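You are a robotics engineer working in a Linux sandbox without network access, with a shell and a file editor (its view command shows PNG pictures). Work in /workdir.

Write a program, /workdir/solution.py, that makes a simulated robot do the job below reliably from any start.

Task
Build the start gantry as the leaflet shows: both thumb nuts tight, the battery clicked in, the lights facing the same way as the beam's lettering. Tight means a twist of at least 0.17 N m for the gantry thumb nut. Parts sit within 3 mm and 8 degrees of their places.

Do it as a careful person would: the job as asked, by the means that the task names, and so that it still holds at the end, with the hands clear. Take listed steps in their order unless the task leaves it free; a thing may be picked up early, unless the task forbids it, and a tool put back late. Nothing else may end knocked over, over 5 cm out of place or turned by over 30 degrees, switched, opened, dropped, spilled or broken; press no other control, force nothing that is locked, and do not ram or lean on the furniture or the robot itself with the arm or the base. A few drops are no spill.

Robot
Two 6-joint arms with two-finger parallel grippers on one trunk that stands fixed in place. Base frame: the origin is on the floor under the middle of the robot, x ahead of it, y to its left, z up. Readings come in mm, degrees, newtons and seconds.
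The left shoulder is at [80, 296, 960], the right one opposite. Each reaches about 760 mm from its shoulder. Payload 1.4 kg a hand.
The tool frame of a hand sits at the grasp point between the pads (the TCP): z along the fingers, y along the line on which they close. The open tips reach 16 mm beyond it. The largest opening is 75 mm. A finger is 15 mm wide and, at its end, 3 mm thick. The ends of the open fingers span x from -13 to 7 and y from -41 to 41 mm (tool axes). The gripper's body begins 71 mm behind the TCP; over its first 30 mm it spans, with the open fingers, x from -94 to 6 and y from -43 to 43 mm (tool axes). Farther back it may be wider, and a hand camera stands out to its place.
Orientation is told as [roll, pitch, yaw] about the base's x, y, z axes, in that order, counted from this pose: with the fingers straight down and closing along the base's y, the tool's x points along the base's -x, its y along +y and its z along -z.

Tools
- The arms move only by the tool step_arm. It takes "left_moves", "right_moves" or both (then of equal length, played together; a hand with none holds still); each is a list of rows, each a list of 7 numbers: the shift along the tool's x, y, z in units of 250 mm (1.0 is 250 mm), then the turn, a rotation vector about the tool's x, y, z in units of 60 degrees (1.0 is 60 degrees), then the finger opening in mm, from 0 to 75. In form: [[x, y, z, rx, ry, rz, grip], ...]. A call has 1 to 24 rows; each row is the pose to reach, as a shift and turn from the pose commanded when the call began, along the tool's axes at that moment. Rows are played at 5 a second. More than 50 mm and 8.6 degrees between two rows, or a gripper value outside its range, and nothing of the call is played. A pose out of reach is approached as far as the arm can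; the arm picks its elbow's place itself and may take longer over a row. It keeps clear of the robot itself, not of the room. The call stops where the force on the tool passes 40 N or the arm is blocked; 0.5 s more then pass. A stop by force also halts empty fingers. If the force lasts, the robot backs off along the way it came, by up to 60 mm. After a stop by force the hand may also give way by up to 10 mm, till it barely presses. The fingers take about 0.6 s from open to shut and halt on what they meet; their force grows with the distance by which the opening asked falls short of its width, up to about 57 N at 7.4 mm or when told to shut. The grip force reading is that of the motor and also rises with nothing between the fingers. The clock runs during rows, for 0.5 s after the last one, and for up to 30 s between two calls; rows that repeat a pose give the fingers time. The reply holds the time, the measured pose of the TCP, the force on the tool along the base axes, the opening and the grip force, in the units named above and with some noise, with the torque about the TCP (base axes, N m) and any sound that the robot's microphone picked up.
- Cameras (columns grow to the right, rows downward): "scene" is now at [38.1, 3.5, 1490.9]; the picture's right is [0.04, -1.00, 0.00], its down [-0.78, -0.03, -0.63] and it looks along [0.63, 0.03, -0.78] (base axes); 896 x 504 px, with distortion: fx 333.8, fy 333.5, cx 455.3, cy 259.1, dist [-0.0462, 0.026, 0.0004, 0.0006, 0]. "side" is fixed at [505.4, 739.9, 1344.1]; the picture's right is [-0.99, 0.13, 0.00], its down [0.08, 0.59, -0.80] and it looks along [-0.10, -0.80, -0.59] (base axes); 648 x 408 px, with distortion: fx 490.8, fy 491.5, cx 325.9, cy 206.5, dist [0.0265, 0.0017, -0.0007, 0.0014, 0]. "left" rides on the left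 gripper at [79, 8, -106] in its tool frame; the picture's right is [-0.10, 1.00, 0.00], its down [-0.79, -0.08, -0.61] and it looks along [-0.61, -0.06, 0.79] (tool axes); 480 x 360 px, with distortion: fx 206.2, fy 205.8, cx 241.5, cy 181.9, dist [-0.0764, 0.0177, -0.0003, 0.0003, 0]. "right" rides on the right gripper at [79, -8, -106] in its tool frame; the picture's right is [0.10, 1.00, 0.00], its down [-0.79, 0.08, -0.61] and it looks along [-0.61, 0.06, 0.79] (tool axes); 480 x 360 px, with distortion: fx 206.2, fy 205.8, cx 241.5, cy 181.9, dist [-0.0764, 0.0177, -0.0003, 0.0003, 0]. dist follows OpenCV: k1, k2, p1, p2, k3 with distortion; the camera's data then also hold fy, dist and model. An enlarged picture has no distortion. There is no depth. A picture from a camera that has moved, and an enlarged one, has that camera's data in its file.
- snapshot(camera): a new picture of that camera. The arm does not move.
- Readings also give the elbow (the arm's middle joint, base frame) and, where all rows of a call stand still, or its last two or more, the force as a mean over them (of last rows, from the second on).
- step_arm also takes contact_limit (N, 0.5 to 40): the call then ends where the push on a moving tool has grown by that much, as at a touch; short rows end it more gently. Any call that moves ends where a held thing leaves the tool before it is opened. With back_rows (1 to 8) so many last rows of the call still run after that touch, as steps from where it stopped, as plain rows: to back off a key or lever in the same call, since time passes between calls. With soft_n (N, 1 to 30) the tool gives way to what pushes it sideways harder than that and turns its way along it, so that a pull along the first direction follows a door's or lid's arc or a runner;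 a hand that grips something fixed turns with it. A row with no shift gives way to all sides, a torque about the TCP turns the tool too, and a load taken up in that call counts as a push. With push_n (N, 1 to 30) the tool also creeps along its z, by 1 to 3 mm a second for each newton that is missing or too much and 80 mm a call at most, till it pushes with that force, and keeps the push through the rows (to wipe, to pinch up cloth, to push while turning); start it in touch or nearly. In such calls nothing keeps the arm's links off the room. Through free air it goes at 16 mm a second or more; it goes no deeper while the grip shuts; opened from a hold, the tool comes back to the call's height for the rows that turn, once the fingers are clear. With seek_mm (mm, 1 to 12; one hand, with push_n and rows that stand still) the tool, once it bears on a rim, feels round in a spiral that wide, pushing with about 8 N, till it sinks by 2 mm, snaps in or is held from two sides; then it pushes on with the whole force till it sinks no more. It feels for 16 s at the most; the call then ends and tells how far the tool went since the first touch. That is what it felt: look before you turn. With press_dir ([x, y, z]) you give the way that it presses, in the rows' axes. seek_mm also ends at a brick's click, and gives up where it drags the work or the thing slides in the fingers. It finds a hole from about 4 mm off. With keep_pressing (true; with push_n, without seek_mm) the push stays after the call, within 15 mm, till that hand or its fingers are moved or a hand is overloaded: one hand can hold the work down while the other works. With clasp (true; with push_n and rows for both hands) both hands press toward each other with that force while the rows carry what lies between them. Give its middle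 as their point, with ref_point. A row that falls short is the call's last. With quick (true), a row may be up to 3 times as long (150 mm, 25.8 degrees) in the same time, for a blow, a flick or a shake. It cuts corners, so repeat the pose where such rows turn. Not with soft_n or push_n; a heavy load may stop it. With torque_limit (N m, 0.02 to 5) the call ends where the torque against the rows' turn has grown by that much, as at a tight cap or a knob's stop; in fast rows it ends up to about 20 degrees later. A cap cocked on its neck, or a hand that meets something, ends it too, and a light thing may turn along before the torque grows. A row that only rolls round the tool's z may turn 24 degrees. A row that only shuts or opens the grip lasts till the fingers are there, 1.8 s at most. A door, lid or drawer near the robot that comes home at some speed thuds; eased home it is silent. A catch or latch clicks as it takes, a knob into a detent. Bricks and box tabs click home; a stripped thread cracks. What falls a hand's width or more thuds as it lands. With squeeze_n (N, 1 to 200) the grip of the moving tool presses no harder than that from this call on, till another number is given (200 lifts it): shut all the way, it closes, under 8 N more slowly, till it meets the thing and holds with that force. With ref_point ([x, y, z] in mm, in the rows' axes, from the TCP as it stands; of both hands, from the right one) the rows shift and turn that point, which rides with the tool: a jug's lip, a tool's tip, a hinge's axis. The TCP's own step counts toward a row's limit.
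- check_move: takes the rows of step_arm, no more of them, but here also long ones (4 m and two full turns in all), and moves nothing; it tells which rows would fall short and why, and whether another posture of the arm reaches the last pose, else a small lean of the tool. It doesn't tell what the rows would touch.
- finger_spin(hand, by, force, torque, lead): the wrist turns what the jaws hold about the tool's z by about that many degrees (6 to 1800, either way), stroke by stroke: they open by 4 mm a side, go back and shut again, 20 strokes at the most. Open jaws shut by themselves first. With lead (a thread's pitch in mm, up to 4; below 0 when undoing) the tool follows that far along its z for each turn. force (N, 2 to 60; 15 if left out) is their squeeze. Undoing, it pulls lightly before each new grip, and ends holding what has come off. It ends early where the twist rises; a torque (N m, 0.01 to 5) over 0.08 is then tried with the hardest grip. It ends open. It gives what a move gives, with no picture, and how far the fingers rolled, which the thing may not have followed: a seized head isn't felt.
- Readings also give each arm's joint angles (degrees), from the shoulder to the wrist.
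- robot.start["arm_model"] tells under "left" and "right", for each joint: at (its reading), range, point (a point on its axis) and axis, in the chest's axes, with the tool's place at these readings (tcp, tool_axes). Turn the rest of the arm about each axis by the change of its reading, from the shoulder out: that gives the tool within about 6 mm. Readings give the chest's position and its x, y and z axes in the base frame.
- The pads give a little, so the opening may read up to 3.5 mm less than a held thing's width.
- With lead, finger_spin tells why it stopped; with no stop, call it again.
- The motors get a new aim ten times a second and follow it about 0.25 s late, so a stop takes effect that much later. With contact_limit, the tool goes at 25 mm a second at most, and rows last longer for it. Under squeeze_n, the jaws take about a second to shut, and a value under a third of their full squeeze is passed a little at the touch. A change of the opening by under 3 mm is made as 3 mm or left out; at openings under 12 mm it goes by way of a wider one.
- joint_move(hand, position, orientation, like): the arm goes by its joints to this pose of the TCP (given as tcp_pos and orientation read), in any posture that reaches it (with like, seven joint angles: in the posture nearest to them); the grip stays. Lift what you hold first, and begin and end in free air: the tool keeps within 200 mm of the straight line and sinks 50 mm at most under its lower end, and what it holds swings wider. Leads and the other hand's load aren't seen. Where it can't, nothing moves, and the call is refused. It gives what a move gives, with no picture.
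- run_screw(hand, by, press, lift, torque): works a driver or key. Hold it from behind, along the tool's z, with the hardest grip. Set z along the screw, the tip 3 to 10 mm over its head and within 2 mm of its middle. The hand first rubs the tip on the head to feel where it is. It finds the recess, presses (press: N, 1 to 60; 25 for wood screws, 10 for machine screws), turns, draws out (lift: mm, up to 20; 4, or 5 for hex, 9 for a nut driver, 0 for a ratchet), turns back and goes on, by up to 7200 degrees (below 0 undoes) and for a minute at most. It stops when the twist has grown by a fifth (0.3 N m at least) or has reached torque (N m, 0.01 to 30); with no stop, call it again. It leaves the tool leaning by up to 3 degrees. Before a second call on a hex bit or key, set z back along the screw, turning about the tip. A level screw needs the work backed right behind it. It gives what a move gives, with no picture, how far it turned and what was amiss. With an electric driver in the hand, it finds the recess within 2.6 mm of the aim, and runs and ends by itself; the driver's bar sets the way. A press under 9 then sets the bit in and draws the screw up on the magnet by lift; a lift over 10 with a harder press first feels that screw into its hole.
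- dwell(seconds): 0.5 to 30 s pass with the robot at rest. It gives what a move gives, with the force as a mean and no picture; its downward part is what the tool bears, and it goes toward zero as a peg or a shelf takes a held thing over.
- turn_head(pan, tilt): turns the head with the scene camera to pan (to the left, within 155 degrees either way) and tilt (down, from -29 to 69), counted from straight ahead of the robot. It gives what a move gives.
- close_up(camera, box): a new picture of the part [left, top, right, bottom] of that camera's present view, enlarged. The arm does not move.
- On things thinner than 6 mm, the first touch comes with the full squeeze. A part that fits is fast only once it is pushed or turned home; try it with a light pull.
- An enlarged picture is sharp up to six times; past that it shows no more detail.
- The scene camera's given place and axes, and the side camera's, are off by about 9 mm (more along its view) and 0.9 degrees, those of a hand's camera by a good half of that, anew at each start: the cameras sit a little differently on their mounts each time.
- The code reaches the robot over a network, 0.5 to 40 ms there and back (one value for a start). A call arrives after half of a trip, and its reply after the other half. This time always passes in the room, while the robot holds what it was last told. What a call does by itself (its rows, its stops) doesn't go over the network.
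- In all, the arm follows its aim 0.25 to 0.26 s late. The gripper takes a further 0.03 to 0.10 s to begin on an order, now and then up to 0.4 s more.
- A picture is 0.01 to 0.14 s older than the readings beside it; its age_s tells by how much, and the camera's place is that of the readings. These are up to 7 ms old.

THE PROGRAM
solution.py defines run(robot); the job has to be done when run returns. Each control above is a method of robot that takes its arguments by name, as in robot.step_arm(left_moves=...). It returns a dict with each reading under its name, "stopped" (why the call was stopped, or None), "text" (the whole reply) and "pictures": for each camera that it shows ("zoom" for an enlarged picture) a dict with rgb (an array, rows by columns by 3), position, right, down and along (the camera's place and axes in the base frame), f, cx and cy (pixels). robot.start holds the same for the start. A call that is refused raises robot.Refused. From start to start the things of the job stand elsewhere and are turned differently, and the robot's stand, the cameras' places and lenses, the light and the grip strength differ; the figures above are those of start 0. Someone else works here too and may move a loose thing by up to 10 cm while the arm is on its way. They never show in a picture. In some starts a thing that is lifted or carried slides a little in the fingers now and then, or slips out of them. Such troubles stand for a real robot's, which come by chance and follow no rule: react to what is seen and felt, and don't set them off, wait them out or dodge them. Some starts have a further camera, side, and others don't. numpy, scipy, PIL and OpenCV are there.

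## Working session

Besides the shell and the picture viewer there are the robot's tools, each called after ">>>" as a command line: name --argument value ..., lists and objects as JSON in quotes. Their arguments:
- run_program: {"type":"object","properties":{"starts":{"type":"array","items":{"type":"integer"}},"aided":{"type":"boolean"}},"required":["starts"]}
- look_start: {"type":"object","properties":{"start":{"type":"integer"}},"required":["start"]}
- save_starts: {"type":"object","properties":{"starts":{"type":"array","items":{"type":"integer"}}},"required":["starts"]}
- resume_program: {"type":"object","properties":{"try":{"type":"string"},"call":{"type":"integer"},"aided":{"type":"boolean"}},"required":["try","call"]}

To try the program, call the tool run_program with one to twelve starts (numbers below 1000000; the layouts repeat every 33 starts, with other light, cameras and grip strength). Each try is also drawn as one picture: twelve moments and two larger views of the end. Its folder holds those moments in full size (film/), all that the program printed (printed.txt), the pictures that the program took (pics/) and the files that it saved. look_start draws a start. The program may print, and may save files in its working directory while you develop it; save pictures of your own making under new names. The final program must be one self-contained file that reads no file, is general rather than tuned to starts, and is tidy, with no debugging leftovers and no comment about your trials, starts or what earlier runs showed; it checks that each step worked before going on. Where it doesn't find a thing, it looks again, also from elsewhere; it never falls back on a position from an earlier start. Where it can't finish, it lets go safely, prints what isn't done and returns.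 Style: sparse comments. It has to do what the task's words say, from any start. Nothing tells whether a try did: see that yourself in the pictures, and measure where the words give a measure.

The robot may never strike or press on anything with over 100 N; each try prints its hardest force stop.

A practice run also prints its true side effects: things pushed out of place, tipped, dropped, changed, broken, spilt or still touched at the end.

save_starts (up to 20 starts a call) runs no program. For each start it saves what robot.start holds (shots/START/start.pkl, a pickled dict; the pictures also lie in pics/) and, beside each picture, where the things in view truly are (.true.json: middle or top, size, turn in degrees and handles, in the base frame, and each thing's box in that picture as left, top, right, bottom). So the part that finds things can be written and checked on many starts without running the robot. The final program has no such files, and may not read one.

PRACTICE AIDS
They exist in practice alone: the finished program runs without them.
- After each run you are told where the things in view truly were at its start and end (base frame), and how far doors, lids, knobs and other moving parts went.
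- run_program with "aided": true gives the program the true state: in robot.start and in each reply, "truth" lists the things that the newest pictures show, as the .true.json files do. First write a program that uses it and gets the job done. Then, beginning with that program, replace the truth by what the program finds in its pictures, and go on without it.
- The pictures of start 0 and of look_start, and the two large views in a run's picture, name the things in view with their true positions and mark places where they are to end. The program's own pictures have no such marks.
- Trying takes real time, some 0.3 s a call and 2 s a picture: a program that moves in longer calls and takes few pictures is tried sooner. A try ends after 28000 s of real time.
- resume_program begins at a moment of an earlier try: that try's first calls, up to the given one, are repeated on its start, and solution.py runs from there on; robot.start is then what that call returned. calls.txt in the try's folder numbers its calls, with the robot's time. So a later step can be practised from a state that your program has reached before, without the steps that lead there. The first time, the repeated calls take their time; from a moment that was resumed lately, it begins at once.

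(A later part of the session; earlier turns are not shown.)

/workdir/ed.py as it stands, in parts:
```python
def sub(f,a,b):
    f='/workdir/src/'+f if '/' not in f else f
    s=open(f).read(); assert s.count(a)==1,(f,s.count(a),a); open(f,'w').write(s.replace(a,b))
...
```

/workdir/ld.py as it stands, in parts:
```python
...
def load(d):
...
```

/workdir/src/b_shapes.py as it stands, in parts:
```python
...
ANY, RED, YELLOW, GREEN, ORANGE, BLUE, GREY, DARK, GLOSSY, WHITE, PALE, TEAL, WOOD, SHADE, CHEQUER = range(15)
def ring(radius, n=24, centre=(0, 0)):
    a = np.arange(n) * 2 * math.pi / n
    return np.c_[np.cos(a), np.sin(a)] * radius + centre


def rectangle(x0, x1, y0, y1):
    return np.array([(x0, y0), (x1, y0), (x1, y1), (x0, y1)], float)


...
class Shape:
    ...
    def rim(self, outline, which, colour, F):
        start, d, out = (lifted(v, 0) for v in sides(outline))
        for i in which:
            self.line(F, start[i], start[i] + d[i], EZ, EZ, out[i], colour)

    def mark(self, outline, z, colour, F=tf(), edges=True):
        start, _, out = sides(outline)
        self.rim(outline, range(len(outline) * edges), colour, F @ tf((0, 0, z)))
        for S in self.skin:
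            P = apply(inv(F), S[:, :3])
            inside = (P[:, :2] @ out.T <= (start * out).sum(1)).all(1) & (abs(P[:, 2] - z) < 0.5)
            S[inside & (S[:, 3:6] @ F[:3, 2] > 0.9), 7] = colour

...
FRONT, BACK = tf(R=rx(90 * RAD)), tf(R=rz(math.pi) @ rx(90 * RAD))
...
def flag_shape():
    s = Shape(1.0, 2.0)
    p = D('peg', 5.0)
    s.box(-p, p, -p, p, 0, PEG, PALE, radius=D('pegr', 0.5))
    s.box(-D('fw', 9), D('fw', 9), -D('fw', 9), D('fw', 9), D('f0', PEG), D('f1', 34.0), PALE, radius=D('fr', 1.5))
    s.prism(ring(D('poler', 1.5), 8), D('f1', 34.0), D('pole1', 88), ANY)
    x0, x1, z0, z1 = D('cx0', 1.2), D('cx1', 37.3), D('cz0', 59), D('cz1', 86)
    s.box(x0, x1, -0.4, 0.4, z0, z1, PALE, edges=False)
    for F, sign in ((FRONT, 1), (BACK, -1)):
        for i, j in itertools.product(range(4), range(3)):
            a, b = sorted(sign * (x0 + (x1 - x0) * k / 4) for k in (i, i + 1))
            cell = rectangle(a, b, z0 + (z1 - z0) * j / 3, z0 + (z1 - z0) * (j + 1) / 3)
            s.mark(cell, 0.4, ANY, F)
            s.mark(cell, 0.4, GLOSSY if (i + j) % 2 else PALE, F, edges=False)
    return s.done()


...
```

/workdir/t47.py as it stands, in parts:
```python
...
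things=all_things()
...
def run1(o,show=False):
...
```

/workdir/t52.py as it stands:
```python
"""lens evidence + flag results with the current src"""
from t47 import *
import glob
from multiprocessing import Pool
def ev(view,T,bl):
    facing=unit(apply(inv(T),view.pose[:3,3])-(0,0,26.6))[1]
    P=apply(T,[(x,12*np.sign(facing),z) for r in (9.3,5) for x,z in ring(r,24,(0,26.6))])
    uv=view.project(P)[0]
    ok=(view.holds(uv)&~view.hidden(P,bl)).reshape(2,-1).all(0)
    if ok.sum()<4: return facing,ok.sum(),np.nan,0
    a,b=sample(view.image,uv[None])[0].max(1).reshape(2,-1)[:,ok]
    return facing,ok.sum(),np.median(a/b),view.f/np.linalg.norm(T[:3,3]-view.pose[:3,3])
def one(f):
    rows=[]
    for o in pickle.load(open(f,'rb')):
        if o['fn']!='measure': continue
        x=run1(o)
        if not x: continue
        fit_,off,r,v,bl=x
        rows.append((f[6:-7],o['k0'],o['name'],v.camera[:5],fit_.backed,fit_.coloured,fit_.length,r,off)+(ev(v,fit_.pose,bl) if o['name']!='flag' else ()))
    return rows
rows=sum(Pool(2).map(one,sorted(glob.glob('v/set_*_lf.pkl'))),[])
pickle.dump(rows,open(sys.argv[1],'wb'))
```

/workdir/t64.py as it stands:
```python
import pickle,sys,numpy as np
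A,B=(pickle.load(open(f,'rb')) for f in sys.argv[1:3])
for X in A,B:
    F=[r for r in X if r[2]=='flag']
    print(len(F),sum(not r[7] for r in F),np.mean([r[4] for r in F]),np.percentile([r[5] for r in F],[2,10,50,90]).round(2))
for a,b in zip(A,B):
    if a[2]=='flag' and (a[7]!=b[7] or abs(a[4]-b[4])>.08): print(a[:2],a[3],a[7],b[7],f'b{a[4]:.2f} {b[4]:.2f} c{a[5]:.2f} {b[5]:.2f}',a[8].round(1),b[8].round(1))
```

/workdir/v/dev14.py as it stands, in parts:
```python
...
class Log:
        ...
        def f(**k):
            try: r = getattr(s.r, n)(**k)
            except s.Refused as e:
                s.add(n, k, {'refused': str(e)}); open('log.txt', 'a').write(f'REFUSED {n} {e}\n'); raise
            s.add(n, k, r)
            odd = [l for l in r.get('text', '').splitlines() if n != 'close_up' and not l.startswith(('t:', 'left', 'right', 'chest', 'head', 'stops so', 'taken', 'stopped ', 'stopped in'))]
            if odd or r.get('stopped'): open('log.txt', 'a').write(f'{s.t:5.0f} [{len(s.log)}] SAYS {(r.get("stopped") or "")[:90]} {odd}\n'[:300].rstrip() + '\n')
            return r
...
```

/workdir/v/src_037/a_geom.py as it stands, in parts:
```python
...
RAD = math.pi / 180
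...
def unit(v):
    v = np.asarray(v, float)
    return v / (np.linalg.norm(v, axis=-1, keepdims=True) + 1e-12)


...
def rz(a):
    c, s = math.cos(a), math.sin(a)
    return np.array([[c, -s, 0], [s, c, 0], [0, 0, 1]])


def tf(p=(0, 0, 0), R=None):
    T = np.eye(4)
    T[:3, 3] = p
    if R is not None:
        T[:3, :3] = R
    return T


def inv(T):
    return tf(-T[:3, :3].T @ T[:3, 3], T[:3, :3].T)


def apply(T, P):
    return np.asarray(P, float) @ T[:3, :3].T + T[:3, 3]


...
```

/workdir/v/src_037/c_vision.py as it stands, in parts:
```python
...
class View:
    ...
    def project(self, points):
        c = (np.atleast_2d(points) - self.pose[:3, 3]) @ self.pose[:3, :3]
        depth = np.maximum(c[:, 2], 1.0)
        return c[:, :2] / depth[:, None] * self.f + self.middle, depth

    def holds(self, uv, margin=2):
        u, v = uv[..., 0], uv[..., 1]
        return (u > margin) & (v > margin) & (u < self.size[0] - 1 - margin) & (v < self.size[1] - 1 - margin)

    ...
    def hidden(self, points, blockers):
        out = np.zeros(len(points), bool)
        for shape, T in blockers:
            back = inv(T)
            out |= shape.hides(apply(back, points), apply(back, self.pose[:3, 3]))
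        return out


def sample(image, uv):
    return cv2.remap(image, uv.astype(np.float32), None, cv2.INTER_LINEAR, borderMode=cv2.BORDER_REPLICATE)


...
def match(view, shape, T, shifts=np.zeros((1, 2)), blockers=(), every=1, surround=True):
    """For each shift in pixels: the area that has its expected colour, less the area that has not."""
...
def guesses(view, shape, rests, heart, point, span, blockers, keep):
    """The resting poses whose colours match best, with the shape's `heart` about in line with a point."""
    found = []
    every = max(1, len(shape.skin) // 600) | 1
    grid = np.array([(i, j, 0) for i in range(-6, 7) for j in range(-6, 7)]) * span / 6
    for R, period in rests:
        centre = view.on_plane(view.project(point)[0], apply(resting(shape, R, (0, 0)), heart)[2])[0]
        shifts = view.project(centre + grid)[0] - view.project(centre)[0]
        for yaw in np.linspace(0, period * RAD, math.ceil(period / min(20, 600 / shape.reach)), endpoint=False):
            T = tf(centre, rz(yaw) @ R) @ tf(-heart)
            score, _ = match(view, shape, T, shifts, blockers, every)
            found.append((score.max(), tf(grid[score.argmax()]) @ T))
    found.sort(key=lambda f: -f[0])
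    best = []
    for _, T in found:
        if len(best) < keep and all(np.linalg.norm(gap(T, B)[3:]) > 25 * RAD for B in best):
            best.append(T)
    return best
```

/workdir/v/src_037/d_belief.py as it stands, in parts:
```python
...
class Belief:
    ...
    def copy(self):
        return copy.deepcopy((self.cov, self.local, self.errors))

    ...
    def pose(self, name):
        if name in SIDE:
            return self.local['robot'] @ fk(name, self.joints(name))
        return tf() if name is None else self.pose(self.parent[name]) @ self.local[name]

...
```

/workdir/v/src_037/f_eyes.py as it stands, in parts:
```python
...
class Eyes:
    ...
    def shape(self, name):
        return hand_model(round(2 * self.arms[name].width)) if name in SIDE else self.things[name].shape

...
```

```bash
cd /workdir && cat > p1.py <<'E'
from ed import *
sub('src/b_shapes.py',"GLOSSY if (i + j) % 2 else PALE, F","GLOSSY if (i + j) % 2 else ANY, F")
E
python3 p1.py;python3 t52.py v/lf_c.pkl; python3 t62.py | awk 'NR<8 || (NR>31 && NR<40)'; python3 t64.py v/lf_a.pkl v/lf_c.pkl; ./lg.sh 037 150 a | grep -n -i "tower\|TROUBLE" | sed -n 1,70p
```

```text
1 scene camera [ 351.85 -210.    762.  ] 21.649295311057692
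1 124 (array([648.52]), np.float64(1191.031897752461)) -> s-80 b0.34 c0.46 L610
4 -161 (array([447.09]), np.float64(874.0321090630254)) -> s-41 b0.34 c0.58 L502
3 12 (array([391.74]), np.float64(915.2285708789068)) -> s-104 b0.26 c0.47 L498
2 -99 (array([326.92]), np.float64(1120.263234405323)) -> s-154 b0.21 c0.31 L633
1 -62 (array([204.69]), np.float64(832.0757168763101)) -> s-59 b0.26 c0.22 L316
2 99 (array([153.1]), np.float64(853.5401769654851)) -> s-54 b0.23 c0.22 L254
29 right camera [ 335.85 -226.    762.  ] 21.649295311057692
1 124 (array([451.63]), np.float64(998.4940288940394)) -> s220 b0.78 c0.61 L609
3 25 (array([327.72]), np.float64(664.916844211503)) -> s67 b0.69 c0.66 L170
1 -74 (array([297.55]), np.float64(639.2597372895435)) -> s-11 b0.31 c0.40 L174
4 12 (array([228.37]), np.float64(634.4024939747625)) -> s-30 b0.30 c0.30 L232
4 -161 (array([281.46]), np.float64(615.7116432927911)) -> s-91 b0.27 c0.32 L435
2 -99 (array([300.64]), np.float64(1119.8594191075024)) -> s-134 b0.23 c0.33 L605
0 37 (array([211.38]), np.float64(508.23783797309557)) -> s-9 b0.33 c0.49 L163
360 8 0.7628744888196484 [-0.04  0.26  0.66  0.85]
360 8 0.7628629165211895 [-0.04  0.31  0.63  0.83]
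14: f014 20 t9 scene tower 1 b0.7 c0.8 L238 [0. 0. 0. 0. 0. 0.] id
15: f015 21 t9 scene tower 2 b0.8 c0.8 L224 [0. 0. 0. 0. 0. 0.] id
33: 71 [57] == tower 1: left cost 1.4 tilt 30 stop None
34: f031 60 t86 left tower 1 b0.7 c0.9 L250 [-0.2 2.1 -0.1 0.4 -0.4 -0.3] id
35: f032 60 t86 left tower 1 b0.7 c0.9 L251 [0. 2.1 -0.5 0.4 -0.2 -0.2]
36: f033 63 t88 left tower 1 b0.8 c0.6 L257 [-0.8 -0.2 0.7 0.2 0.1 0. ]
37: f034 66 t91 left tower 1 b0.8 c0.6 L255 [-0.6 -0.5 0.1 0.1 0.2 0. ]
39: f035 70 t95 left tower 1 b0.8 c0.7 L256 [-0.4 0.7 -0.1 0.4 0.5 0.1]
40: f036 73 t99 left tower 1 b0.7 c0.2 L256 [0.2 -0.2 -0.2 -0. 0.7 -0. ]
45: f040 80 t106 left tower 1 b0.7 c0.2 L257 [0.2 -0.2 -0.2 -0.1 0.6 -0. ]
47: f042 82 t106 right tower 1 b0.6 c-0.2 L191 [0.1 -0.1 0.7 0.1 -1. -0.2]
49: f044 86 t108 left tower 1 b0.7 c0.2 L255 [0. -0.1 -0.1 -0.1 0.3 -0.1]
51: f046 88 t108 right tower 1 b0.6 c-0.3 L185 [0.4 -0.1 0.2 0. -0.2 -0.3]
55: f048 91 t110 left tower 1 b0.7 c0.2 L255 [-0.1 -0. -0.2 -0. 0.4 0.1]
57: f050 93 t110 right tower 1 b0.5 c-0.2 L196 [0.1 0. 0.4 0. -0. -0.2]
61: f052 96 t113 left tower 1 b0.7 c0.3 L255 [-0.5 -0.1 0.5 0. 0.4 -0. ]
63: f054 98 t113 right tower 1 b0.5 c0.0 L233 [0.1 0. 0.1 0. 0.1 -0.3]
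66: f056 101 t117 left tower 1 b0.7 c0.6 L244 [-0.4 0. 0. 0.1 0.4 0. ]
68: f058 103 t117 right tower 1 b0.7 c0.6 L214 [0.2 -0.3 -0.3 -0.1 0.1 -0.5]
71: f060 106 t119 left tower 1 b0.7 c0.6 L216 [0. 0. 0.1 0. 0.3 0. ]
73: f062 108 t119 right tower 1 b0.7 c0.6 L166 [0.2 -0. 0. -0. -0.1 -0.2]
76: f064 111 t120 left tower 1 b0.7 c0.6 L212 [0. 0. 0. -0. 0.3 0. ]
78: f066 113 t120 right tower 1 b0.7 c0.6 L166 [0.2 0. 0. -0. -0.1 -0.2]
81: f068 119 t126 left tower 1 b0.7 c0.7 L230 [-0.3 0.6 -0. 0.2 0.2 1.1]
83: f070 121 t126 right tower 1 b0.6 c0.5 L242 [0.1 -0. 0.2 -0.1 -0.4 -1.2]
85: 126 [122] == tower 2: right cost 1.7 tilt 45 stop None
86: f071 127 t136 right tower 2 b0.6 c0.0 L275 [0.4 1.5 1.3 -0.6 0.3 0.9] id
87: f072 127 t136 right tower 2 b0.6 c0.0 L274 [0.7 1. 1.8 0.1 0.3 -0.3]
88: f073 130 t138 right tower 2 b0.5 c-0.6 L277 [-2.5 0.5 0.5 0. 0.3 0.6]
89: 138 [130] TROUBLE the tower 2 is no longer there
90: f074 138 t150 scene tower 2 b0.8 c0.8 L224 [0. 0. 0. 0. 0. 0.] id
91: 150 [139] == tower 2: right cost 3.0 tilt 75 stop None
92: f075 143 t158 right tower 2 b0.3 c-0.1 L141 [4.8 -9. 0.8 0.1 0.4 -5.9] id
93: f076 143 t158 right tower 2 b0.5 c-0.0 L137 [-0.7 -0.4 -1. -0.2 0.3 -0.1]
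94: 158 [144] TROUBLE the tower 2 does not lie as expected
95: f077 150 t166 scene tower 2 b0.8 c0.8 L224 [0. 0. 0. 0. 0. 0.] id
96: 166 [151] == tower 2: right cost 3.2 tilt 45 stop None
97: f078 155 t174 right tower 2 b0.6 c0.0 L275 [0.3 -0.6 0.9 0. 0.3 -1.1] id
98: f079 155 t174 right tower 2 b0.6 c0.0 L275 [0.2 -0.5 0.8 -0. 0.3 -0.5]
99: f080 158 t177 right tower 2 b0.5 c-0.7 L262 [-2.8 0.5 0.2 -0.1 0.3 0.2]
100: 177 [158] TROUBLE the tower 2 is no longer there
101: f081 165 t186 scene tower 2 b0.8 c0.8 L224 [0. 0. 0. 0. 0. 0.] id
102: 186 [166] == tower 2: right cost 3.7 tilt 75 stop None
103: f082 170 t194 right tower 2 b0.3 c-0.1 L134 [1.1 -2.4 0.6 -0.1 0.3 4.5] id
104: f083 170 t194 right tower 2 b0.5 c-0.0 L137 [-1.6 0.1 0.8 -0. 0.3 0. ]
105: 194 [171] TROUBLE the tower 2 does not lie as expected
106: f084 178 t203 scene tower 2 b0.8 c0.8 L224 [0. 0. 0. 0. 0. 0.] id
107: 203 [179] == tower 2: left cost 5.4 tilt 15 stop [300. -60. 740.]
108: f085 182 t207 left tower 2 b0.8 c0.9 L225 [-0.1 -0.3 -0.2 -0. -0.1 -0.7] id
109: f086 182 t207 left tower 2 b0.8 c0.9 L225 [-0. -0.3 -0.3 -0. -0.1 -0.5]
110: f087 185 t210 left tower 2 b0.8 c0.7 L245 [0.3 -1.5 0.3 -0.1 -0. -0.2]
111: f088 187 t212 left tower 2 b0.8 c0.7 L191 [1. 1. 0.3 0.1 -0.1 -0. ]
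113: f089 192 t217 left tower 2 b0.8 c0.9 L194 [-0.4 -0. 0.7 0.1 0.8 0.1]
114: f090 195 t222 left tower 2 b0.8 c0.9 L195 [-0.8 1.6 -1.3 0.2 0. 0. ]
117: f092 205 t232 left tower 2 b0.8 c0.8 L241 [1.4 -2.4 1.2 -0.2 0.6 -0.1] id
118: f093 205 t232 left tower 2 b0.8 c0.8 L241 [1.4 -2.3 1.3 -0.3 0.6 -0.1]
119: 232 [206] == tower 2: right cost 2.0 tilt 15 stop None
120: f094 211 t242 right tower 2 b0.7 c0.8 L210 [-1.5 1.7 -0.4 0.1 0.3 0.3] id
121: f095 211 t242 right tower 2 b0.7 c0.8 L221 [-1.4 1.5 -0.1 0.1 0.2 0.5]
122: f096 214 t245 right tower 2 b0.7 c0.5 L224 [0.7 1.7 0.2 0.1 -0.1 0.4]
123: f097 216 t246 right tower 2 b0.7 c0.5 L230 [0.5 0.9 0.7 -0. -0.1 0. ]
125: f098 223 t253 right tower 2 b0.7 c0.5 L228 [-1.4 0.5 0. 0.6 0.4 -0.2]
126: f099 226 t258 right tower 2 b0.7 c0.3 L228 [-0.1 0.1 0.2 0.1 -0.1 0. ]
131: f103 233 t264 right tower 2 b0.7 c0.4 L228 [-0.1 -0.1 0.2 -0. -0.1 -0. ]
133: f105 235 t264 left tower 2 b0.6 c0.4 L215 [0.1 0.1 0.4 0. -0.1 0.1]
135: f107 238 t266 right tower 2 b0.7 c0.4 L228 [-0.1 -0.1 0. -0. -0. -0. ]
137: f109 240 t266 left tower 2 b0.6 c0.4 L215 [0.1 -0. 0.2 0. -0.1 0.1]
141: f111 243 t268 right tower 2 b0.7 c0.4 L227 [-0. -0.1 -0. -0. -0. -0.1]
143: f113 245 t268 left tower 2 b0.6 c0.5 L226 [0. 0. 0.2 -0. 0.1 0. ]
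147: f115 248 t271 right tower 2 b0.7 c0.5 L228 [-0.8 -0.2 1.4 -0.1 0.1 -0.1]
```

```bash
cd /workdir && cat > p1.py <<'E'
from ed import *
sub('src/b_shapes.py',"GLOSSY if (i + j) % 2 else ANY, F","GLOSSY if (i + j) % 2 else PALE, F")
sub('src/c_vision.py',"""    for R, period in rests:
        centre = view""","""    step = min(20, 550 / np.linalg.norm(shape.corners - heart, axis=1).max())
    for R, period in rests:
        centre = view""")
sub('src/c_vision.py',"math.ceil(period / min(20, 600 / shape.reach))","math.ceil(period / step)")
E
python3 p1.py; python3 t62.py | awk 'NR<4 || (NR>31 && NR<36)'; python3 mt.py 037:150 71 73 76 80 42 50
```

```text
1 scene camera [ 351.85 -210.    762.  ] 21.649295311057692
1 118 (array([1191.36]), np.float64(1611.5882027660725)) -> s286 b0.78 c0.84 L619
2 -103 (array([470.9]), np.float64(1534.0060666410475)) -> s-161 b0.18 c0.33 L634
29 right camera [ 335.85 -226.    762.  ] 21.649295311057692
1 125 (array([794.21]), np.float64(1421.9699061856693)) -> s273 b0.81 c0.72 L610
2 -103 (array([610.46]), np.float64(1588.7126099276616)) -> s-121 b0.22 c0.40 L615
3 22 (array([325.17]), np.float64(761.4415283212131)) -> s-89 b0.28 c0.26 L469
```

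View /workdir/v/m.png

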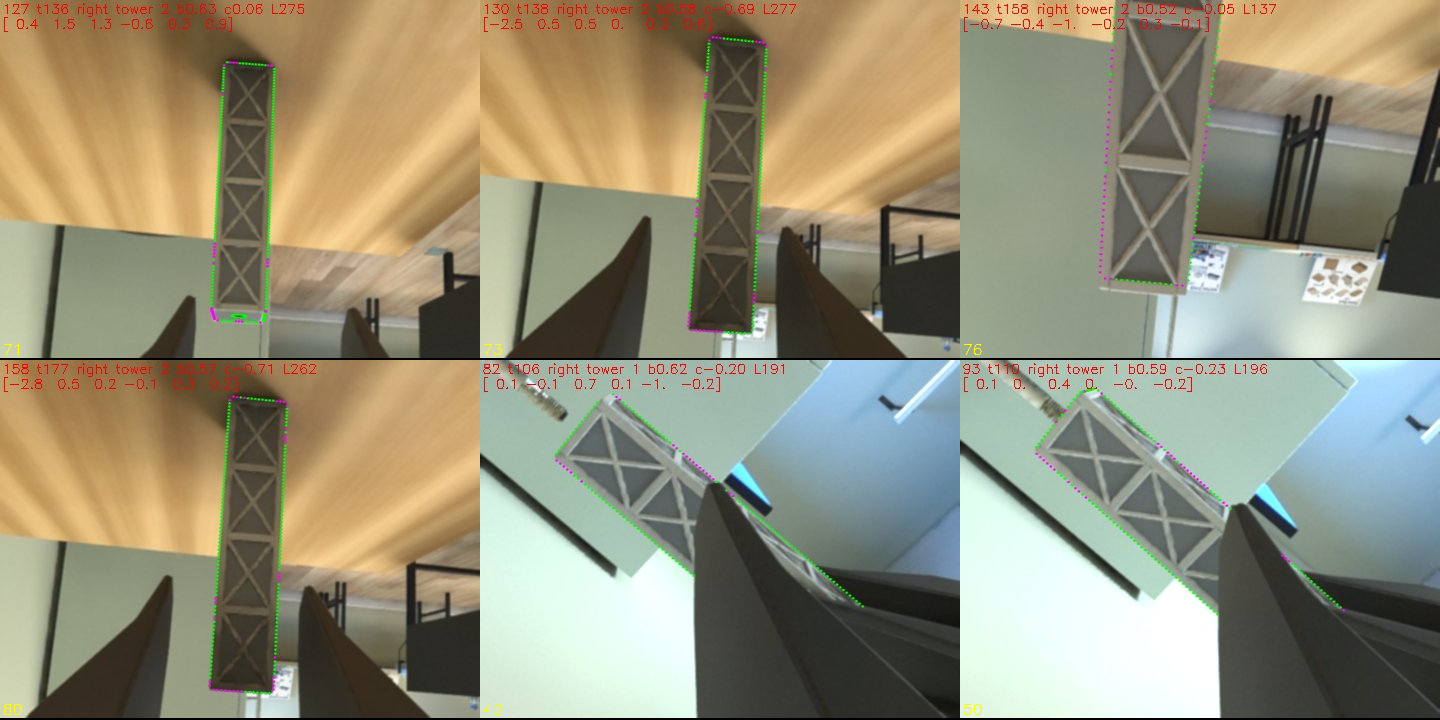

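```bash
cd /workdir && grep -n "GREY" src/*.py; for s in 150 117 163 144 111 132 135 156 143 153 147 138; do ck=$(ls runs/037_start$s/ck*steptower1.pkl | head -1 | sed 's/.*ck0*\([0-9]*\)_.*/\1/'); echo "037_start$s tower $ck 'tower 1,tower 2'"; done | OMP_NUM_THREADS=1 xargs -P1 -L1 python3 t61.py 2>&1 | grep -v "^Trying\|^ \|replay"
```

```text
src/b_shapes.py:5:ANY, RED, YELLOW, GREEN, ORANGE, BLUE, GREY, DARK, GLOSSY, WHITE, PALE, TEAL, WOOD, SHADE, CHEQUER = range(15)
src/b_shapes.py:182:    s.box(-w, w, -w, w, D('tower0', 0), D('tower1', TOWER), GREY, radius=D('towerr', 0.71))
src/c_vision.py:40:                GREY: lambda: plain * soft((light - 62) / 8),
src/f_eyes.py:63:            tower_shape(), GREY, along((0, 0, 10), (0, 0, 110)), 11, [(UPRIGHT, 90), (LEFT_DOWN, 180)],
src/f_eyes.py:304:        for R, period in thing.rests[:2 if thing.colour == GREY else 1]:
037_start150 66
037_start117 73
037_start163 70
037_start144 53
037_start111 54
037_start132 56
037_start135 52
037_start156 55
037_start143 55
037_start153 48
037_start147 56
037_start138 46
```

```bash
cd /workdir && sed -n 178,190p src/b_shapes.py; cat > t65.py <<'E'
"""t65.py OUT GLOB: results of all dumped calls with the current src"""
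from t47 import *
import glob
from multiprocessing import Pool
def one(f):
    rows=[]
    for o in pickle.load(open(f,'rb')):
        x=run1(o)
        if not x: continue
        fit_,off,r,v,bl=x
        (c,),a=match(v,things[o['name']].shape,fit_.pose,blockers=bl,surround=False)
        rows.append((f[6:-4],o['k0'],o['name'],v.camera[:5],fit_.backed,fit_.coloured,fit_.length,r,off,c/(a+10)))
    return rows
rows=sum(Pool(2).map(one,sorted(glob.glob(sys.argv[2]))),[])
pickle.dump(rows,open(sys.argv[1],'wb'))
M=[r for r in rows if r[7]!='id']
print(len(M),'False',sum(not r[7] for r in M),'backed',np.percentile([r[4] for r in M],[1,5,25,50]),'col',np.percentile([r[5] for r in M],[1,5,25,50]),'inner',np.percentile([r[9] for r in M],[1,5,25,50]))
for r in rows:
    if not r[7] or (r[7]=='id' and (r[4]<.63 or r[5]<.15)): print(r[0],r[1],r[3],r[7],f'b{r[4]:.2f} c{r[5]:.2f} in{r[9]:.2f} L{r[6]:.0f}',r[8].round(1))
E
export OMP_NUM_THREADS=1; time python3 t65.py v/tw_a.pkl 'v/set_037*tower*.pkl'
```

```text
def tower_shape():
    s = Shape(1.5, 4.0)
    w = D('towerw', 12.0)
    s.box(-w, w, -w, w, D('tower0', 0), D('tower1', TOWER), GREY, radius=D('towerr', 0.71))
    for F, z in ((tf(), TOWER), (tf(R=rx(math.pi)), 0)):
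        s.mark(ring(D('bore', 3.4), 16), z, ANY, F)
    return s.done()


def nut_shape():
    """A knurled disc on a boss. The disc's rims run through the middle of the knurl, and its sides along the crests."""
    s = Shape(1.0, 2.0, 0.45)
631 False 100 backed [0.24 0.44 0.61 0.69] col [-0.7  -0.33  0.03  0.27] inner [-0.17  0.06  0.44  0.75]
037_start111_tower150 12 right False b0.49 c-0.44 in0.90 L164 [ 0.2 -0.1  0.   0.   0.1  0. ]
037_start111_tower150 13 right False b0.24 c0.41 in0.93 L168 [ -0.5  20.1 -16.8  -8.8  -0.    0.2]
037_start111_tower150 17 right False b0.49 c-0.42 in0.90 L170 [ 0.3 -0.1 -0.4  0.   0.1  0. ]
037_start111_tower150 18 right False b0.30 c0.23 in0.95 L182 [-0.2 36.2 -6.6  0.  -0.   0.1]
037_start111_tower150 22 right False b0.45 c-0.13 in0.92 L186 [ 0.2 -0.1 -0.3 -0.1  0.   0. ]
037_start111_tower150 23 right False b0.29 c0.51 in0.84 L211 [ -0.  -10.2   0.4  17.2  -0.1  -0.8]
037_start111_tower150 57 left  False b0.64 c-0.04 in0.27 L229 [ 0.3 -0.8  2.1 -0.  -0.  -0.3]
037_start111_tower150 60 right False b0.67 c-0.15 in0.59 L235 [-0.6  1.3 -2.4  0.1  0.1 -0.2]
037_start111_tower150 61 right False b0.51 c0.30 in0.83 L273 [  7.  -15.3  -2.4  -0.4   1.   -0.6]
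037_start111_tower150 75 left  False b0.67 c0.21 in0.46 L229 [-0.  -0.7  2.9  0.1 -0.1 -0.3]
037_start117_tower83 28 right False b0.52 c-0.02 in0.91 L236 [ 0.   0.   0.1  0.   0.2 -0.3]
037_start117_tower83 29 right False b0.55 c0.59 in0.99 L196 [46.3  3.   6.9 -0.  -0.3 -0.2]
037_start117_tower83 46 right id b0.61 c-0.11 in0.26 L275 [-0.5  1.8  1.2 -0.7  0.3  2. ]
037_start117_tower83 48 right False b0.55 c-0.83 in-0.31 L279 [-2.8  0.7  0.1  0.   0.3  0.7]
037_start117_tower83 50 right id b0.34 c-0.06 in0.66 L179 [  6.   -6.1   1.1   0.    0.6 -41.7]
037_start117_tower83 51 right False b0.53 c-0.27 in0.65 L179 [-1.3  0.4  1.4  0.1  0.2  0.4]
037_start117_tower83 53 right id b0.61 c-0.09 in0.28 L277 [ 0.2 -0.   0.3 -0.   0.3 -0.5]
037_start117_tower83 55 right False b0.54 c-0.82 in-0.31 L278 [-1.7  0.5  0.3  0.   0.2  0.5]
037_start117_tower83 57 right id b0.35 c-0.33 in0.59 L153 [ 3.5 -2.8  0.7  0.   0.3  1.5]
037_start117_tower83 60 right False b0.58 c-0.94 in-0.15 L229 [-1.2  1.   0.1  0.   0.1  0. ]
037_start132_tower143 12 right False b0.52 c0.04 in0.86 L219 [ 0.5 -1.   1.3  0.3 -1.  -2.5]
037_start132_tower143 13 right False b0.47 c0.05 in0.86 L220 [ 0.8 -0.5  1.3  0.2 -1.  -0.5]
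037_start132_tower143 17 right False b0.51 c0.11 in0.90 L218 [ 0.4 -1.1  1.3  0.3 -1.  -2.7]
037_start132_tower143 18 right False b0.47 c0.12 in0.89 L217 [ 0.9 -0.4  1.4  0.2 -1.1 -0.5]
037_start132_tower143 22 right False b0.42 c0.21 in0.89 L210 [-0.2 -0.5  1.   0.2 -0.2 -0.2]
037_start132_tower143 23 right False b0.41 c0.19 in0.91 L210 [ 1.5  0.   0.6 -0.  -0.8 -0.2]
037_start132_tower143 27 right False b0.42 c0.13 in0.91 L236 [ 0.8 -0.1  0.6 -0.1 -0.7 -0.4]
037_start132_tower143 28 right False b0.34 c0.42 in0.84 L234 [-24.2   0.3   0.8   0.    0.1   0.1]
037_start132_tower143 36 right False b0.51 c0.55 in0.82 L180 [ 0.2 -0.1 -0.   0.  -0.1  0. ]
037_start132_tower143 37 right False b0.51 c0.55 in0.82 L180 [ 0.2 -0.  -0.   0.  -0.1  0.1]
037_start132_tower143 41 right False b0.52 c0.55 in0.82 L180 [ 0.2 -0.1 -0.  -0.  -0.2  0. ]
037_start132_tower143 42 right False b0.53 c0.55 in0.82 L180 [ 0.3 -0.  -0.   0.  -0.2  0. ]
037_start132_tower143 46 right False b0.47 c0.50 in0.85 L244 [-0.1  0.1  1.  -0.  -0.4 -0.2]
037_start132_tower143 53 left  False b0.48 c0.08 in0.66 L232 [  0.2 -39.1 -25.2 -21.   -0.2   0.6]
037_start132_tower143 73 left  False b0.53 c-0.06 in0.31 L245 [ 0.1  0.2 -0.1  0.2 -0.1 -0. ]
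037_start132_tower143 74 left  False b0.55 c-0.07 in0.30 L246 [ 0.1  1.3  0.3  2.  -0.3 -0.1]
037_start135_tower173 16 right False b0.53 c0.04 in0.87 L202 [ 0.3 -0.1  0.6 -0.  -0.3 -0.4]
037_start135_tower173 17 right False b0.54 c0.04 in0.87 L202 [ 0.4  0.   0.6 -0.  -0.3 -0.4]
037_start135_tower173 21 right False b0.51 c-0.11 in0.72 L201 [ 0.3 -0.1  0.7 -0.  -0.3 -0.4]
037_start135_tower173 22 right False b0.52 c-0.10 in0.72 L201 [ 0.5 -0.   0.7 -0.  -0.4 -0.3]
037_start143_tower116 12 right False b0.59 c0.02 in0.74 L230 [-1.8 -0.6  2.8  0.7 -2.4 -2.9]
037_start143_tower116 13 right False b0.33 c0.45 in0.91 L160 [ 4.1 -0.5  5.3  1.2 14.1  0.1]
037_start143_tower116 17 right False b0.56 c-0.05 in0.79 L223 [-2.2 -0.7  2.7  0.5 -2.2 -2.2]
037_start143_tower116 18 right False b0.49 c-0.02 in0.82 L224 [-2.2 -0.2  2.6  0.1 -1.8 -0.2]
037_start143_tower116 22 right False b0.56 c-0.05 in0.78 L226 [-2.2 -0.7  2.4  0.5 -2.2 -2.2]
037_start143_tower116 23 right False b0.49 c-0.02 in0.81 L225 [-1.7  0.1  2.3 -0.1 -1.9 -0.2]
037_start143_tower116 27 right False b0.55 c-0.03 in0.80 L225 [-2.2 -0.5  2.3  0.5 -2.3 -1.9]
037_start143_tower116 28 right False b0.19 c0.38 in0.93 L204 [ 5.  -0.4 -1.   0.7  9.1 -0.1]
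037_start143_tower116 32 right False b0.53 c-0.09 in0.74 L225 [-1.7 -0.4  2.   0.4 -2.4 -1.8]
037_start143_tower116 33 right False b0.48 c-0.06 in0.78 L225 [-1.7  0.   1.9 -0.1 -2.  -0.1]
037_start143_tower116 67 left  False b0.34 c0.01 in0.31 L244 [ 0.2 -1.4 -0.7 -0.4  0.7 -0.2]
037_start143_tower116 68 left  False b0.61 c0.14 in0.47 L223 [ -0.   -3.  -26.5   2.3   0.1  -0. ]
037_start143_tower116 72 left  False b0.42 c0.20 in0.44 L242 [ 0.  -1.3 -0.7 -0.4  0.7 -0.2]
037_start144_tower166 12 right False b0.51 c-0.43 in0.95 L156 [0.  0.1 0.3 0.  0.  0. ]
037_start144_tower166 13 right False b0.24 c0.54 in0.96 L231 [  0.2 -15.6  -8.6  19.    0.2  -0. ]
037_start144_tower166 17 right False b0.50 c-0.30 in0.97 L164 [ 0.1  0.1  0.1 -0.   0.   0. ]
037_start144_tower166 18 right False b0.29 c0.50 in0.94 L270 [ -0.2  -5.2 -13.5  24.2  -0.   -0.3]
037_start144_tower166 22 right False b0.54 c-0.17 in0.94 L183 [ 1.4  1.1 -3.2 -0.5  0.6  0.9]
037_start144_tower166 23 right False b0.25 c0.56 in0.96 L237 [  0.1 -13.    0.9  17.8   0.   -0.6]
037_start144_tower166 27 right False b0.48 c0.32 in0.68 L239 [-0.4 -0.2  0.8 -0.4 -0.   0.2]
037_start144_tower166 28 right False b0.49 c0.30 in0.67 L239 [-0.5 -0.4  0.9 -0.6  0.1  0.2]
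037_start144_tower166 45 left  id b0.38 c0.23 in0.48 L288 [-14.3  -8.2  -0.9   0.6   0.3  23.4]
037_start144_tower166 46 left  False b0.18 c-0.76 in-0.10 L263 [-5.2 -3.  -1.  -0.1  0.4  0.4]
037_start144_tower166 47 left  id b0.31 c0.80 in0.92 L233 [287.3 -46.1  12.   16.4 -88.7 -15.7]
037_start144_tower166 48 left  id b0.36 c0.28 in0.96 L195 [   2.8 -126.7   11.6  -85.8  -24.7   -6.6]
037_start147_tower176 12 right False b0.42 c-0.07 in0.81 L216 [ 0.5 -0.2  0.3 -0.  -0.6 -0.2]
037_start147_tower176 13 right False b0.29 c0.29 in0.87 L227 [ -5.6  -0.1 -17.1   0.   13.3  -0.2]
037_start147_tower176 17 right False b0.43 c-0.03 in0.81 L217 [ 0.6 -0.1  0.2 -0.1 -0.6 -0.1]
037_start147_tower176 18 right False b0.26 c0.28 in0.88 L218 [-2.3  0.  -3.2  0.1 10.4 -0.1]
037_start147_tower176 22 right False b0.44 c-0.05 in0.82 L217 [ 0.6 -0.2  0.2 -0.1 -0.6 -0.1]
037_start147_tower176 23 right False b0.41 c-0.02 in0.83 L214 [ 2.1  0.1  0.1 -0.1 -1.4 -0.3]
037_start147_tower176 27 right False b0.44 c-0.04 in0.82 L215 [ 0.7 -0.2  0.1 -0.1 -0.6 -0.1]
037_start147_tower176 28 right False b0.44 c-0.04 in0.83 L217 [ 0.9  0.   0.1 -0.  -0.7 -0.1]
037_start147_tower176 32 right False b0.42 c-0.08 in0.78 L217 [ 0.6 -0.1  0.1 -0.1 -0.6 -0. ]
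037_start147_tower176 33 right False b0.23 c0.37 in0.94 L227 [-19.2   0.4 -28.6  -0.1  -3.8   0. ]
037_start147_tower176 37 right False b0.45 c0.00 in0.84 L226 [-0.1  0.   0.6 -0.  -0.6 -0.1]
037_start147_tower176 38 right False b0.31 c0.32 in0.73 L216 [-20.9   0.1  -1.6  -0.   -0.5  -0.1]
037_start147_tower176 61 left  False b0.49 c0.23 in0.52 L239 [  0.3  -9.1 -27.7   3.7  -0.1   0. ]
037_start147_tower176 67 right False b0.61 c0.14 in0.78 L234 [-1.5  1.7 -1.   0.4 -0.1  0.1]
037_start150_tower55 41 right id b0.63 c0.06 in0.37 L275 [ 0.4  1.5  1.3 -0.6  0.3  0.9]
037_start150_tower55 43 right False b0.58 c-0.69 in-0.18 L277 [-2.5  0.5  0.5  0.   0.3  0.6]
037_start150_tower55 45 right id b0.35 c-0.14 in0.89 L141 [ 4.8 -9.   0.8  0.1  0.4 -5.9]
037_start150_tower55 46 right False b0.52 c-0.05 in0.93 L137 [-0.7 -0.4 -1.  -0.2  0.3 -0.1]
037_start150_tower55 48 right id b0.63 c0.06 in0.43 L275 [ 0.3 -0.6  0.9  0.   0.3 -1.1]
037_start150_tower55 50 right False b0.57 c-0.71 in-0.19 L262 [-2.8  0.5  0.2 -0.1  0.3  0.2]
037_start150_tower55 52 right id b0.39 c-0.10 in0.93 L134 [ 1.1 -2.4  0.6 -0.1  0.3  4.5]
037_start150_tower55 53 right False b0.52 c-0.05 in0.95 L137 [-1.6  0.1  0.8 -0.   0.3  0. ]
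037_start156_tower143 16 right False b0.53 c0.01 in0.89 L251 [ 0.1 -0.2  0.4  0.2 -0.1 -0.2]
037_start156_tower143 17 right False b0.53 c0.01 in0.90 L251 [ 0.2 -0.2  0.4  0.2 -0.1 -0.2]
037_start156_tower143 21 right False b0.53 c0.05 in0.94 L251 [ 0.2 -0.1  0.5  0.2 -0.2 -0.1]
037_start156_tower143 22 right False b0.53 c0.05 in0.94 L251 [ 0.2 -0.1  0.5  0.2 -0.2 -0.1]
037_start156_tower143 30 right False b0.51 c0.08 in0.91 L270 [ 0.  -0.   0.4  0.1 -0.1 -0.3]
037_start156_tower143 31 right False b0.51 c0.08 in0.91 L270 [ 0.1 -0.1  0.4  0.1 -0.1 -0.3]
037_start163_tower86 43 left  False b0.54 c-0.61 in0.07 L263 [-0.6  1.9 -0.   0.1  0.1  0.2]
037_start163_tower86 45 left  id b0.35 c-0.29 in0.50 L119 [209.5 153.2  10.6 -60.2  66.6   1.5]
037_start163_tower86 48 left  False b0.13 c-0.54 in-0.03 L210 [-5.6  7.9 -1.7  0.1  0.3  0.7]
037_start163_tower86 56 left  False b0.57 c0.05 in0.53 L230 [ 40.3  -5.6 -33.3  -2.6 -16.6  -2.5]
037_start163_tower86 60 left  False b0.59 c-0.39 in-0.18 L233 [ 0.2  0.3 -0.2  0.2 -0.2 -0.1]
037_start163_tower86 61 left  False b0.60 c-0.37 in-0.18 L233 [ 0.8  0.2 -0.5  0.1 -0.5 -0.1]
037_start163_tower86 63 right False b0.39 c-0.07 in0.52 L194 [-20.2   2.7   7.6   0.1  -0.    4.2]
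037_start163_tower86 64 right False b0.44 c0.07 in0.55 L196 [-21.    1.4  -7.8   0.1  -0.1   3.4]
037_start163_tower86 67 left  False b0.60 c0.06 in0.47 L230 [ 40.5  -5.6 -33.2  -2.7 -16.7  -3.1]
037_start163_tower86 73 right False b0.34 c-0.76 in0.13 L222 [-0.4 -0.3 -0.8  0.2  0.3  0. ]
037_start163_tower86 74 right False b0.27 c0.17 in0.59 L202 [-18.5   2.  -26.1  -0.2  -3.1   0. ]
037_start163_tower86 78 right False b0.16 c-0.39 in0.19 L192 [-4.5  0.9 -1.4  0.2 -0.2  0. ]
037_start163_tower86 79 right False b0.33 c0.08 in0.54 L191 [-21.6   1.9 -11.2   0.1   0.3   0.1]
037_start163_tower86 99 right False b0.62 c-0.29 in-0.06 L216 [-0.9 -0.8 -2.   0.1  0.  -0.4]
037_start163_tower86 104 right False b0.56 c-0.30 in-0.11 L169 [-0.1  0.  -0.2  0.   0.1  0. ]
037_start163_tower86 105 right False b0.35 c0.10 in0.14 L143 [-23.4   1.8   1.2  -0.1  -1.3   0. ]
037_start163_tower86 109 right False b0.55 c-0.29 in-0.11 L169 [ 0.2 -0.1  0.  -0.  -0.   0. ]
037_start163_tower86 110 right False b0.34 c0.13 in0.18 L151 [-23.2   1.8   8.3  -0.   -1.5   0.3]
037_start163_tower86 112 left  False b0.65 c0.05 in0.27 L192 [  1.6  -0.7 -20.4  -0.3  -1.1  -4.4]
real	0m30.312s
user	0m52.852s
sys	0m0.343s
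```

```bash
cd /workdir && cat > t66.py <<'E'
from t47 import *
import glob
tiles=[]
for f in sorted(glob.glob('v/set_037*tower*.pkl')):
    S=[o for o in pickle.load(open(f,'rb')) if o['fn']=='measure' and o['views'][0][0]!='scene camera']
    cand=[]
    for o in S[::2]:
        x=run1(o)
        if not x: continue
        ft,off,r,v,bl=x
        if not r or ft.backed<0.72: continue
        for k in range(4):
            T=ft.pose@tf(R=rz(k*math.pi/2))
            d=apply(inv(T),v.pose[:3,3])-(0,-12,60)
            facing=-unit(d)[1]
            if facing<0.5: continue
            X,Z=np.meshgrid(np.arange(-15,15,1/6),np.arange(123,-3,-1/6))
            P=apply(T,np.c_[X.ravel(),0*X.ravel()-12,Z.ravel()])
            uv=v.project(P)[0].reshape(*X.shape,2)
            vis=(v.holds(uv).ravel()[::37]&~v.hidden(P[::37],bl)).mean()
            t=sample(v.image,uv);t=(t*120/np.median(t[50:-50,30:-30])).clip(0,255).astype(np.uint8)[...,::-1].copy()
            cv2.putText(t,f'{facing:.2f}',(0,12),0,.5,(0,0,255),1)
            cand.append((vis*facing*v.f/np.linalg.norm(d),t))
    if cand: tiles.append(max(cand,key=lambda c:c[0])[1])
cv2.imwrite('v/m.png',np.hstack(tiles[:9]))
E
OMP_NUM_THREADS=1 python3 t66.py
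```

```text
(no output)
```

View /workdir/v/m.png

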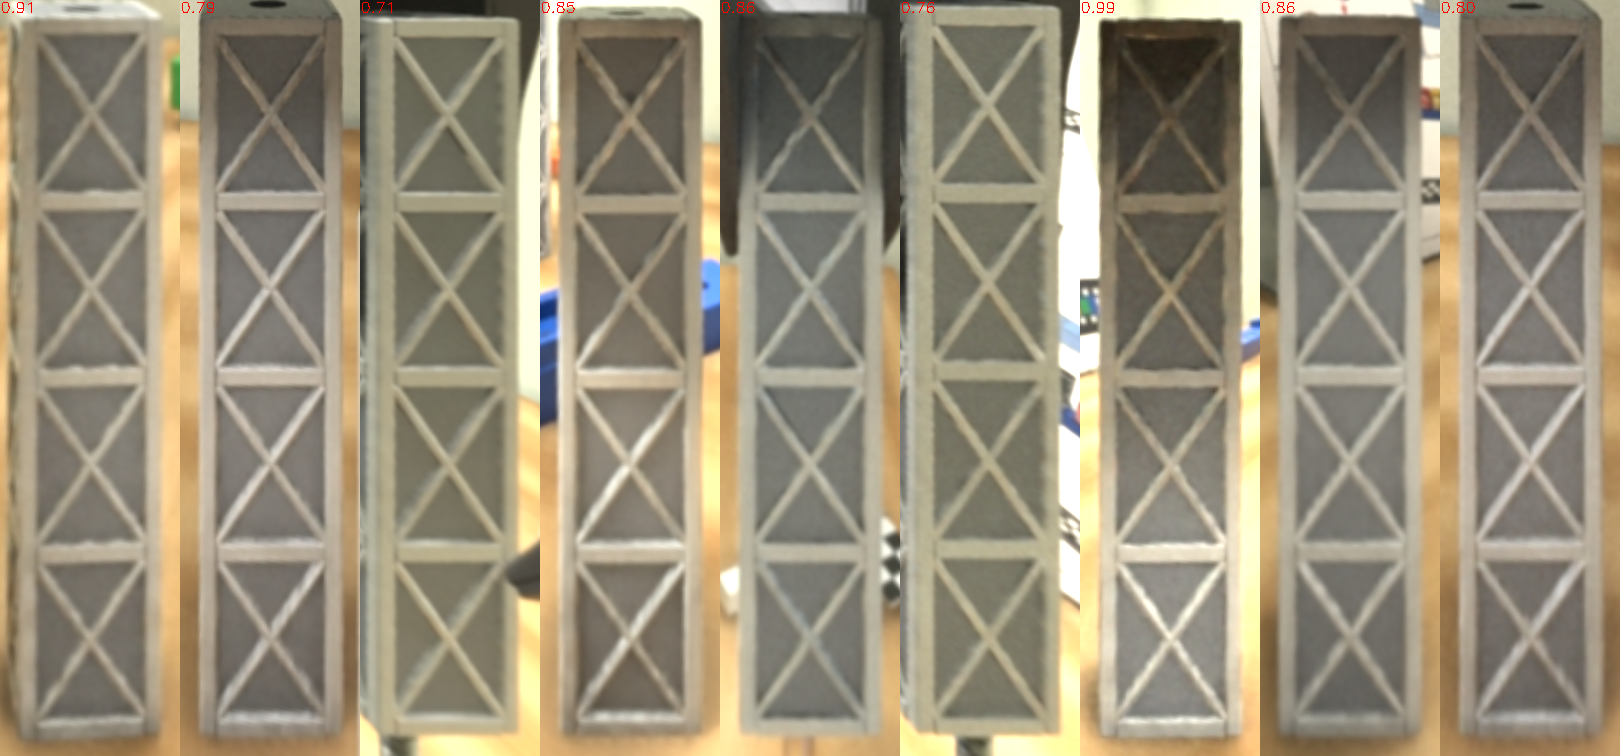

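```bash
cd /workdir && cat > p1.py <<'E'
from ed import *
sub('src/b_shapes.py',"""        s.mark(ring(D('bore', 3.4), 16), z, ANY, F)
""","""        s.mark(ring(D('bore', 3.4), 16), z, ANY, F)
    for side, low in itertools.product(range(4), 3 + 29.25 * np.arange(4)):
        s.rim(rectangle(-9, 9, low, low + 26.25), range(4), ANY, tf(R=rz(side * 90 * RAD)) @ FRONT @ tf((0, 0, 11.7)))
""")
E
python3 p1.py; grep -n "^FRONT" src/*.py; cat > t67.py <<'E'
import pickle,sys,numpy as np
np.set_printoptions(precision=2,suppress=True,linewidth=200)
A,B=(pickle.load(open(f,'rb')) for f in sys.argv[1:3])
B={r[:2]:r for r in B}
d=np.array([B[a[:2]][8]-a[8] for a in A if a[7] and a[7]!='id' and a[4]>.7 and a[:2] in B])
print(len(d),'diff pct',*[np.percentile(abs(d),p,axis=0) for p in (50,90,99)],sep='\n')
for X in A,B.values():
    o=np.array([r[8] for r in X if r[7] and r[7]!='id'])
    print('innov',len(o),np.percentile(abs(o),50,axis=0),np.percentile(abs(o),90,axis=0))
E
export OMP_NUM_THREADS=1; python3 t65.py v/tw_b.pkl 'v/set_037*tower*.pkl'; python3 t67.py v/tw_a.pkl v/tw_b.pkl
```

```text
src/b_shapes.py:140:FRONT, BACK = tf(R=rx(90 * RAD)), tf(R=rz(math.pi) @ rx(90 * RAD))
631 False 10 backed [0.61 0.66 0.71 0.75] col [-0.83 -0.36 -0.01  0.25] inner [-0.2   0.02  0.39  0.75]
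037_start117_tower83 46 right id b0.72 c-0.13 in0.25 L605 [-0.1  1.1  1.7 -0.   0.4  0.2]
037_start117_tower83 50 right id b0.70 c-0.27 in0.64 L402 [-1.4  0.2  1.9 -0.4  0.2  0.2]
037_start117_tower83 53 right id b0.73 c-0.09 in0.28 L604 [ 0.1 -0.5  0.7  0.2  0.4 -0.1]
037_start117_tower83 57 right id b0.72 c-0.39 in0.52 L355 [ 0.3 -0.4  1.6 -0.   0.3 -0.3]
037_start143_tower116 12 right False b0.66 c0.02 in0.77 L719 [-2.3 -1.1  2.9  0.  -1.5 -2.9]
037_start143_tower116 17 right False b0.67 c-0.07 in0.81 L702 [-2.2 -0.5  2.7 -0.2 -1.3 -2.6]
037_start143_tower116 27 right False b0.67 c-0.04 in0.82 L702 [-2.3 -0.5  2.4 -0.2 -1.4 -2.4]
037_start143_tower116 67 left  False b0.63 c0.05 in0.32 L587 [-0.6 -7.8 -0.2  0.6  0.4 -1. ]
037_start143_tower116 72 left  False b0.49 c0.24 in0.49 L561 [ 0.3 -1.3  0.1  0.1  0.2 -0.3]
037_start144_tower166 45 left  id b0.44 c0.22 in0.51 L879 [-13.3 -13.6  -1.4  -1.    0.3  20.2]
037_start144_tower166 46 left  False b0.24 c-0.61 in0.08 L616 [-6.2 -3.5  1.7 -0.   0.2 -0.3]
037_start144_tower166 47 left  id b0.33 c0.78 in0.92 L735 [284.9 -47.3  12.   13.1 -89.4 -17.2]
037_start144_tower166 48 left  id b0.40 c0.25 in0.96 L419 [   4.1 -124.3   10.2  -85.   -24.6   -5.7]
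037_start147_tower176 67 right False b0.65 c0.14 in0.79 L759 [-1.3  2.  -1.1  0.7 -0.4 -0.2]
037_start150_tower55 41 right id b0.72 c0.05 in0.36 L598 [ 0.6  0.6  1.9 -0.1  0.4 -0.1]
037_start150_tower55 45 right id b0.71 c-0.07 in0.92 L333 [-0.7 -0.5  2.1 -0.   0.4 -0.5]
037_start150_tower55 48 right id b0.73 c0.05 in0.42 L601 [ 0.1 -1.   1.1  0.2  0.4 -0.1]
037_start150_tower55 52 right id b0.58 c-0.04 in0.94 L327 [-1.4 -0.2  1.6  0.4  0.4 -0.9]
037_start163_tower86 45 left  id b0.70 c-0.26 in0.52 L536 [-1.1  0.6 -0.8 -0.2  0.3 -0.2]
037_start163_tower86 48 left  False b0.63 c-1.00 in-0.67 L514 [ 0.7 -0.6  0.6 -0.1 -0.  -0.1]
037_start163_tower86 60 left  False b0.73 c-0.40 in-0.20 L556 [ 0.3  0.5 -3.1  0.3 -0.3 -0.4]
037_start163_tower86 63 right False b0.32 c-0.33 in0.25 L604 [-3.7  6.9 -3.1  0.7 -0.8 10.3]
300
diff pct
[0.13 0.1  0.13 0.06 0.09 0.16]
[0.56 0.57 0.69 0.26 0.41 0.5 ]
[1.25 1.72 3.26 1.13 0.98 1.74]
innov 531 [0.16 0.18 0.23 0.08 0.09 0.09] [0.75 1.03 0.97 0.46 0.42 0.41]
innov 621 [0.24 0.37 0.45 0.12 0.13 0.2 ] [1.09 1.15 1.61 0.46 0.45 0.72]
```

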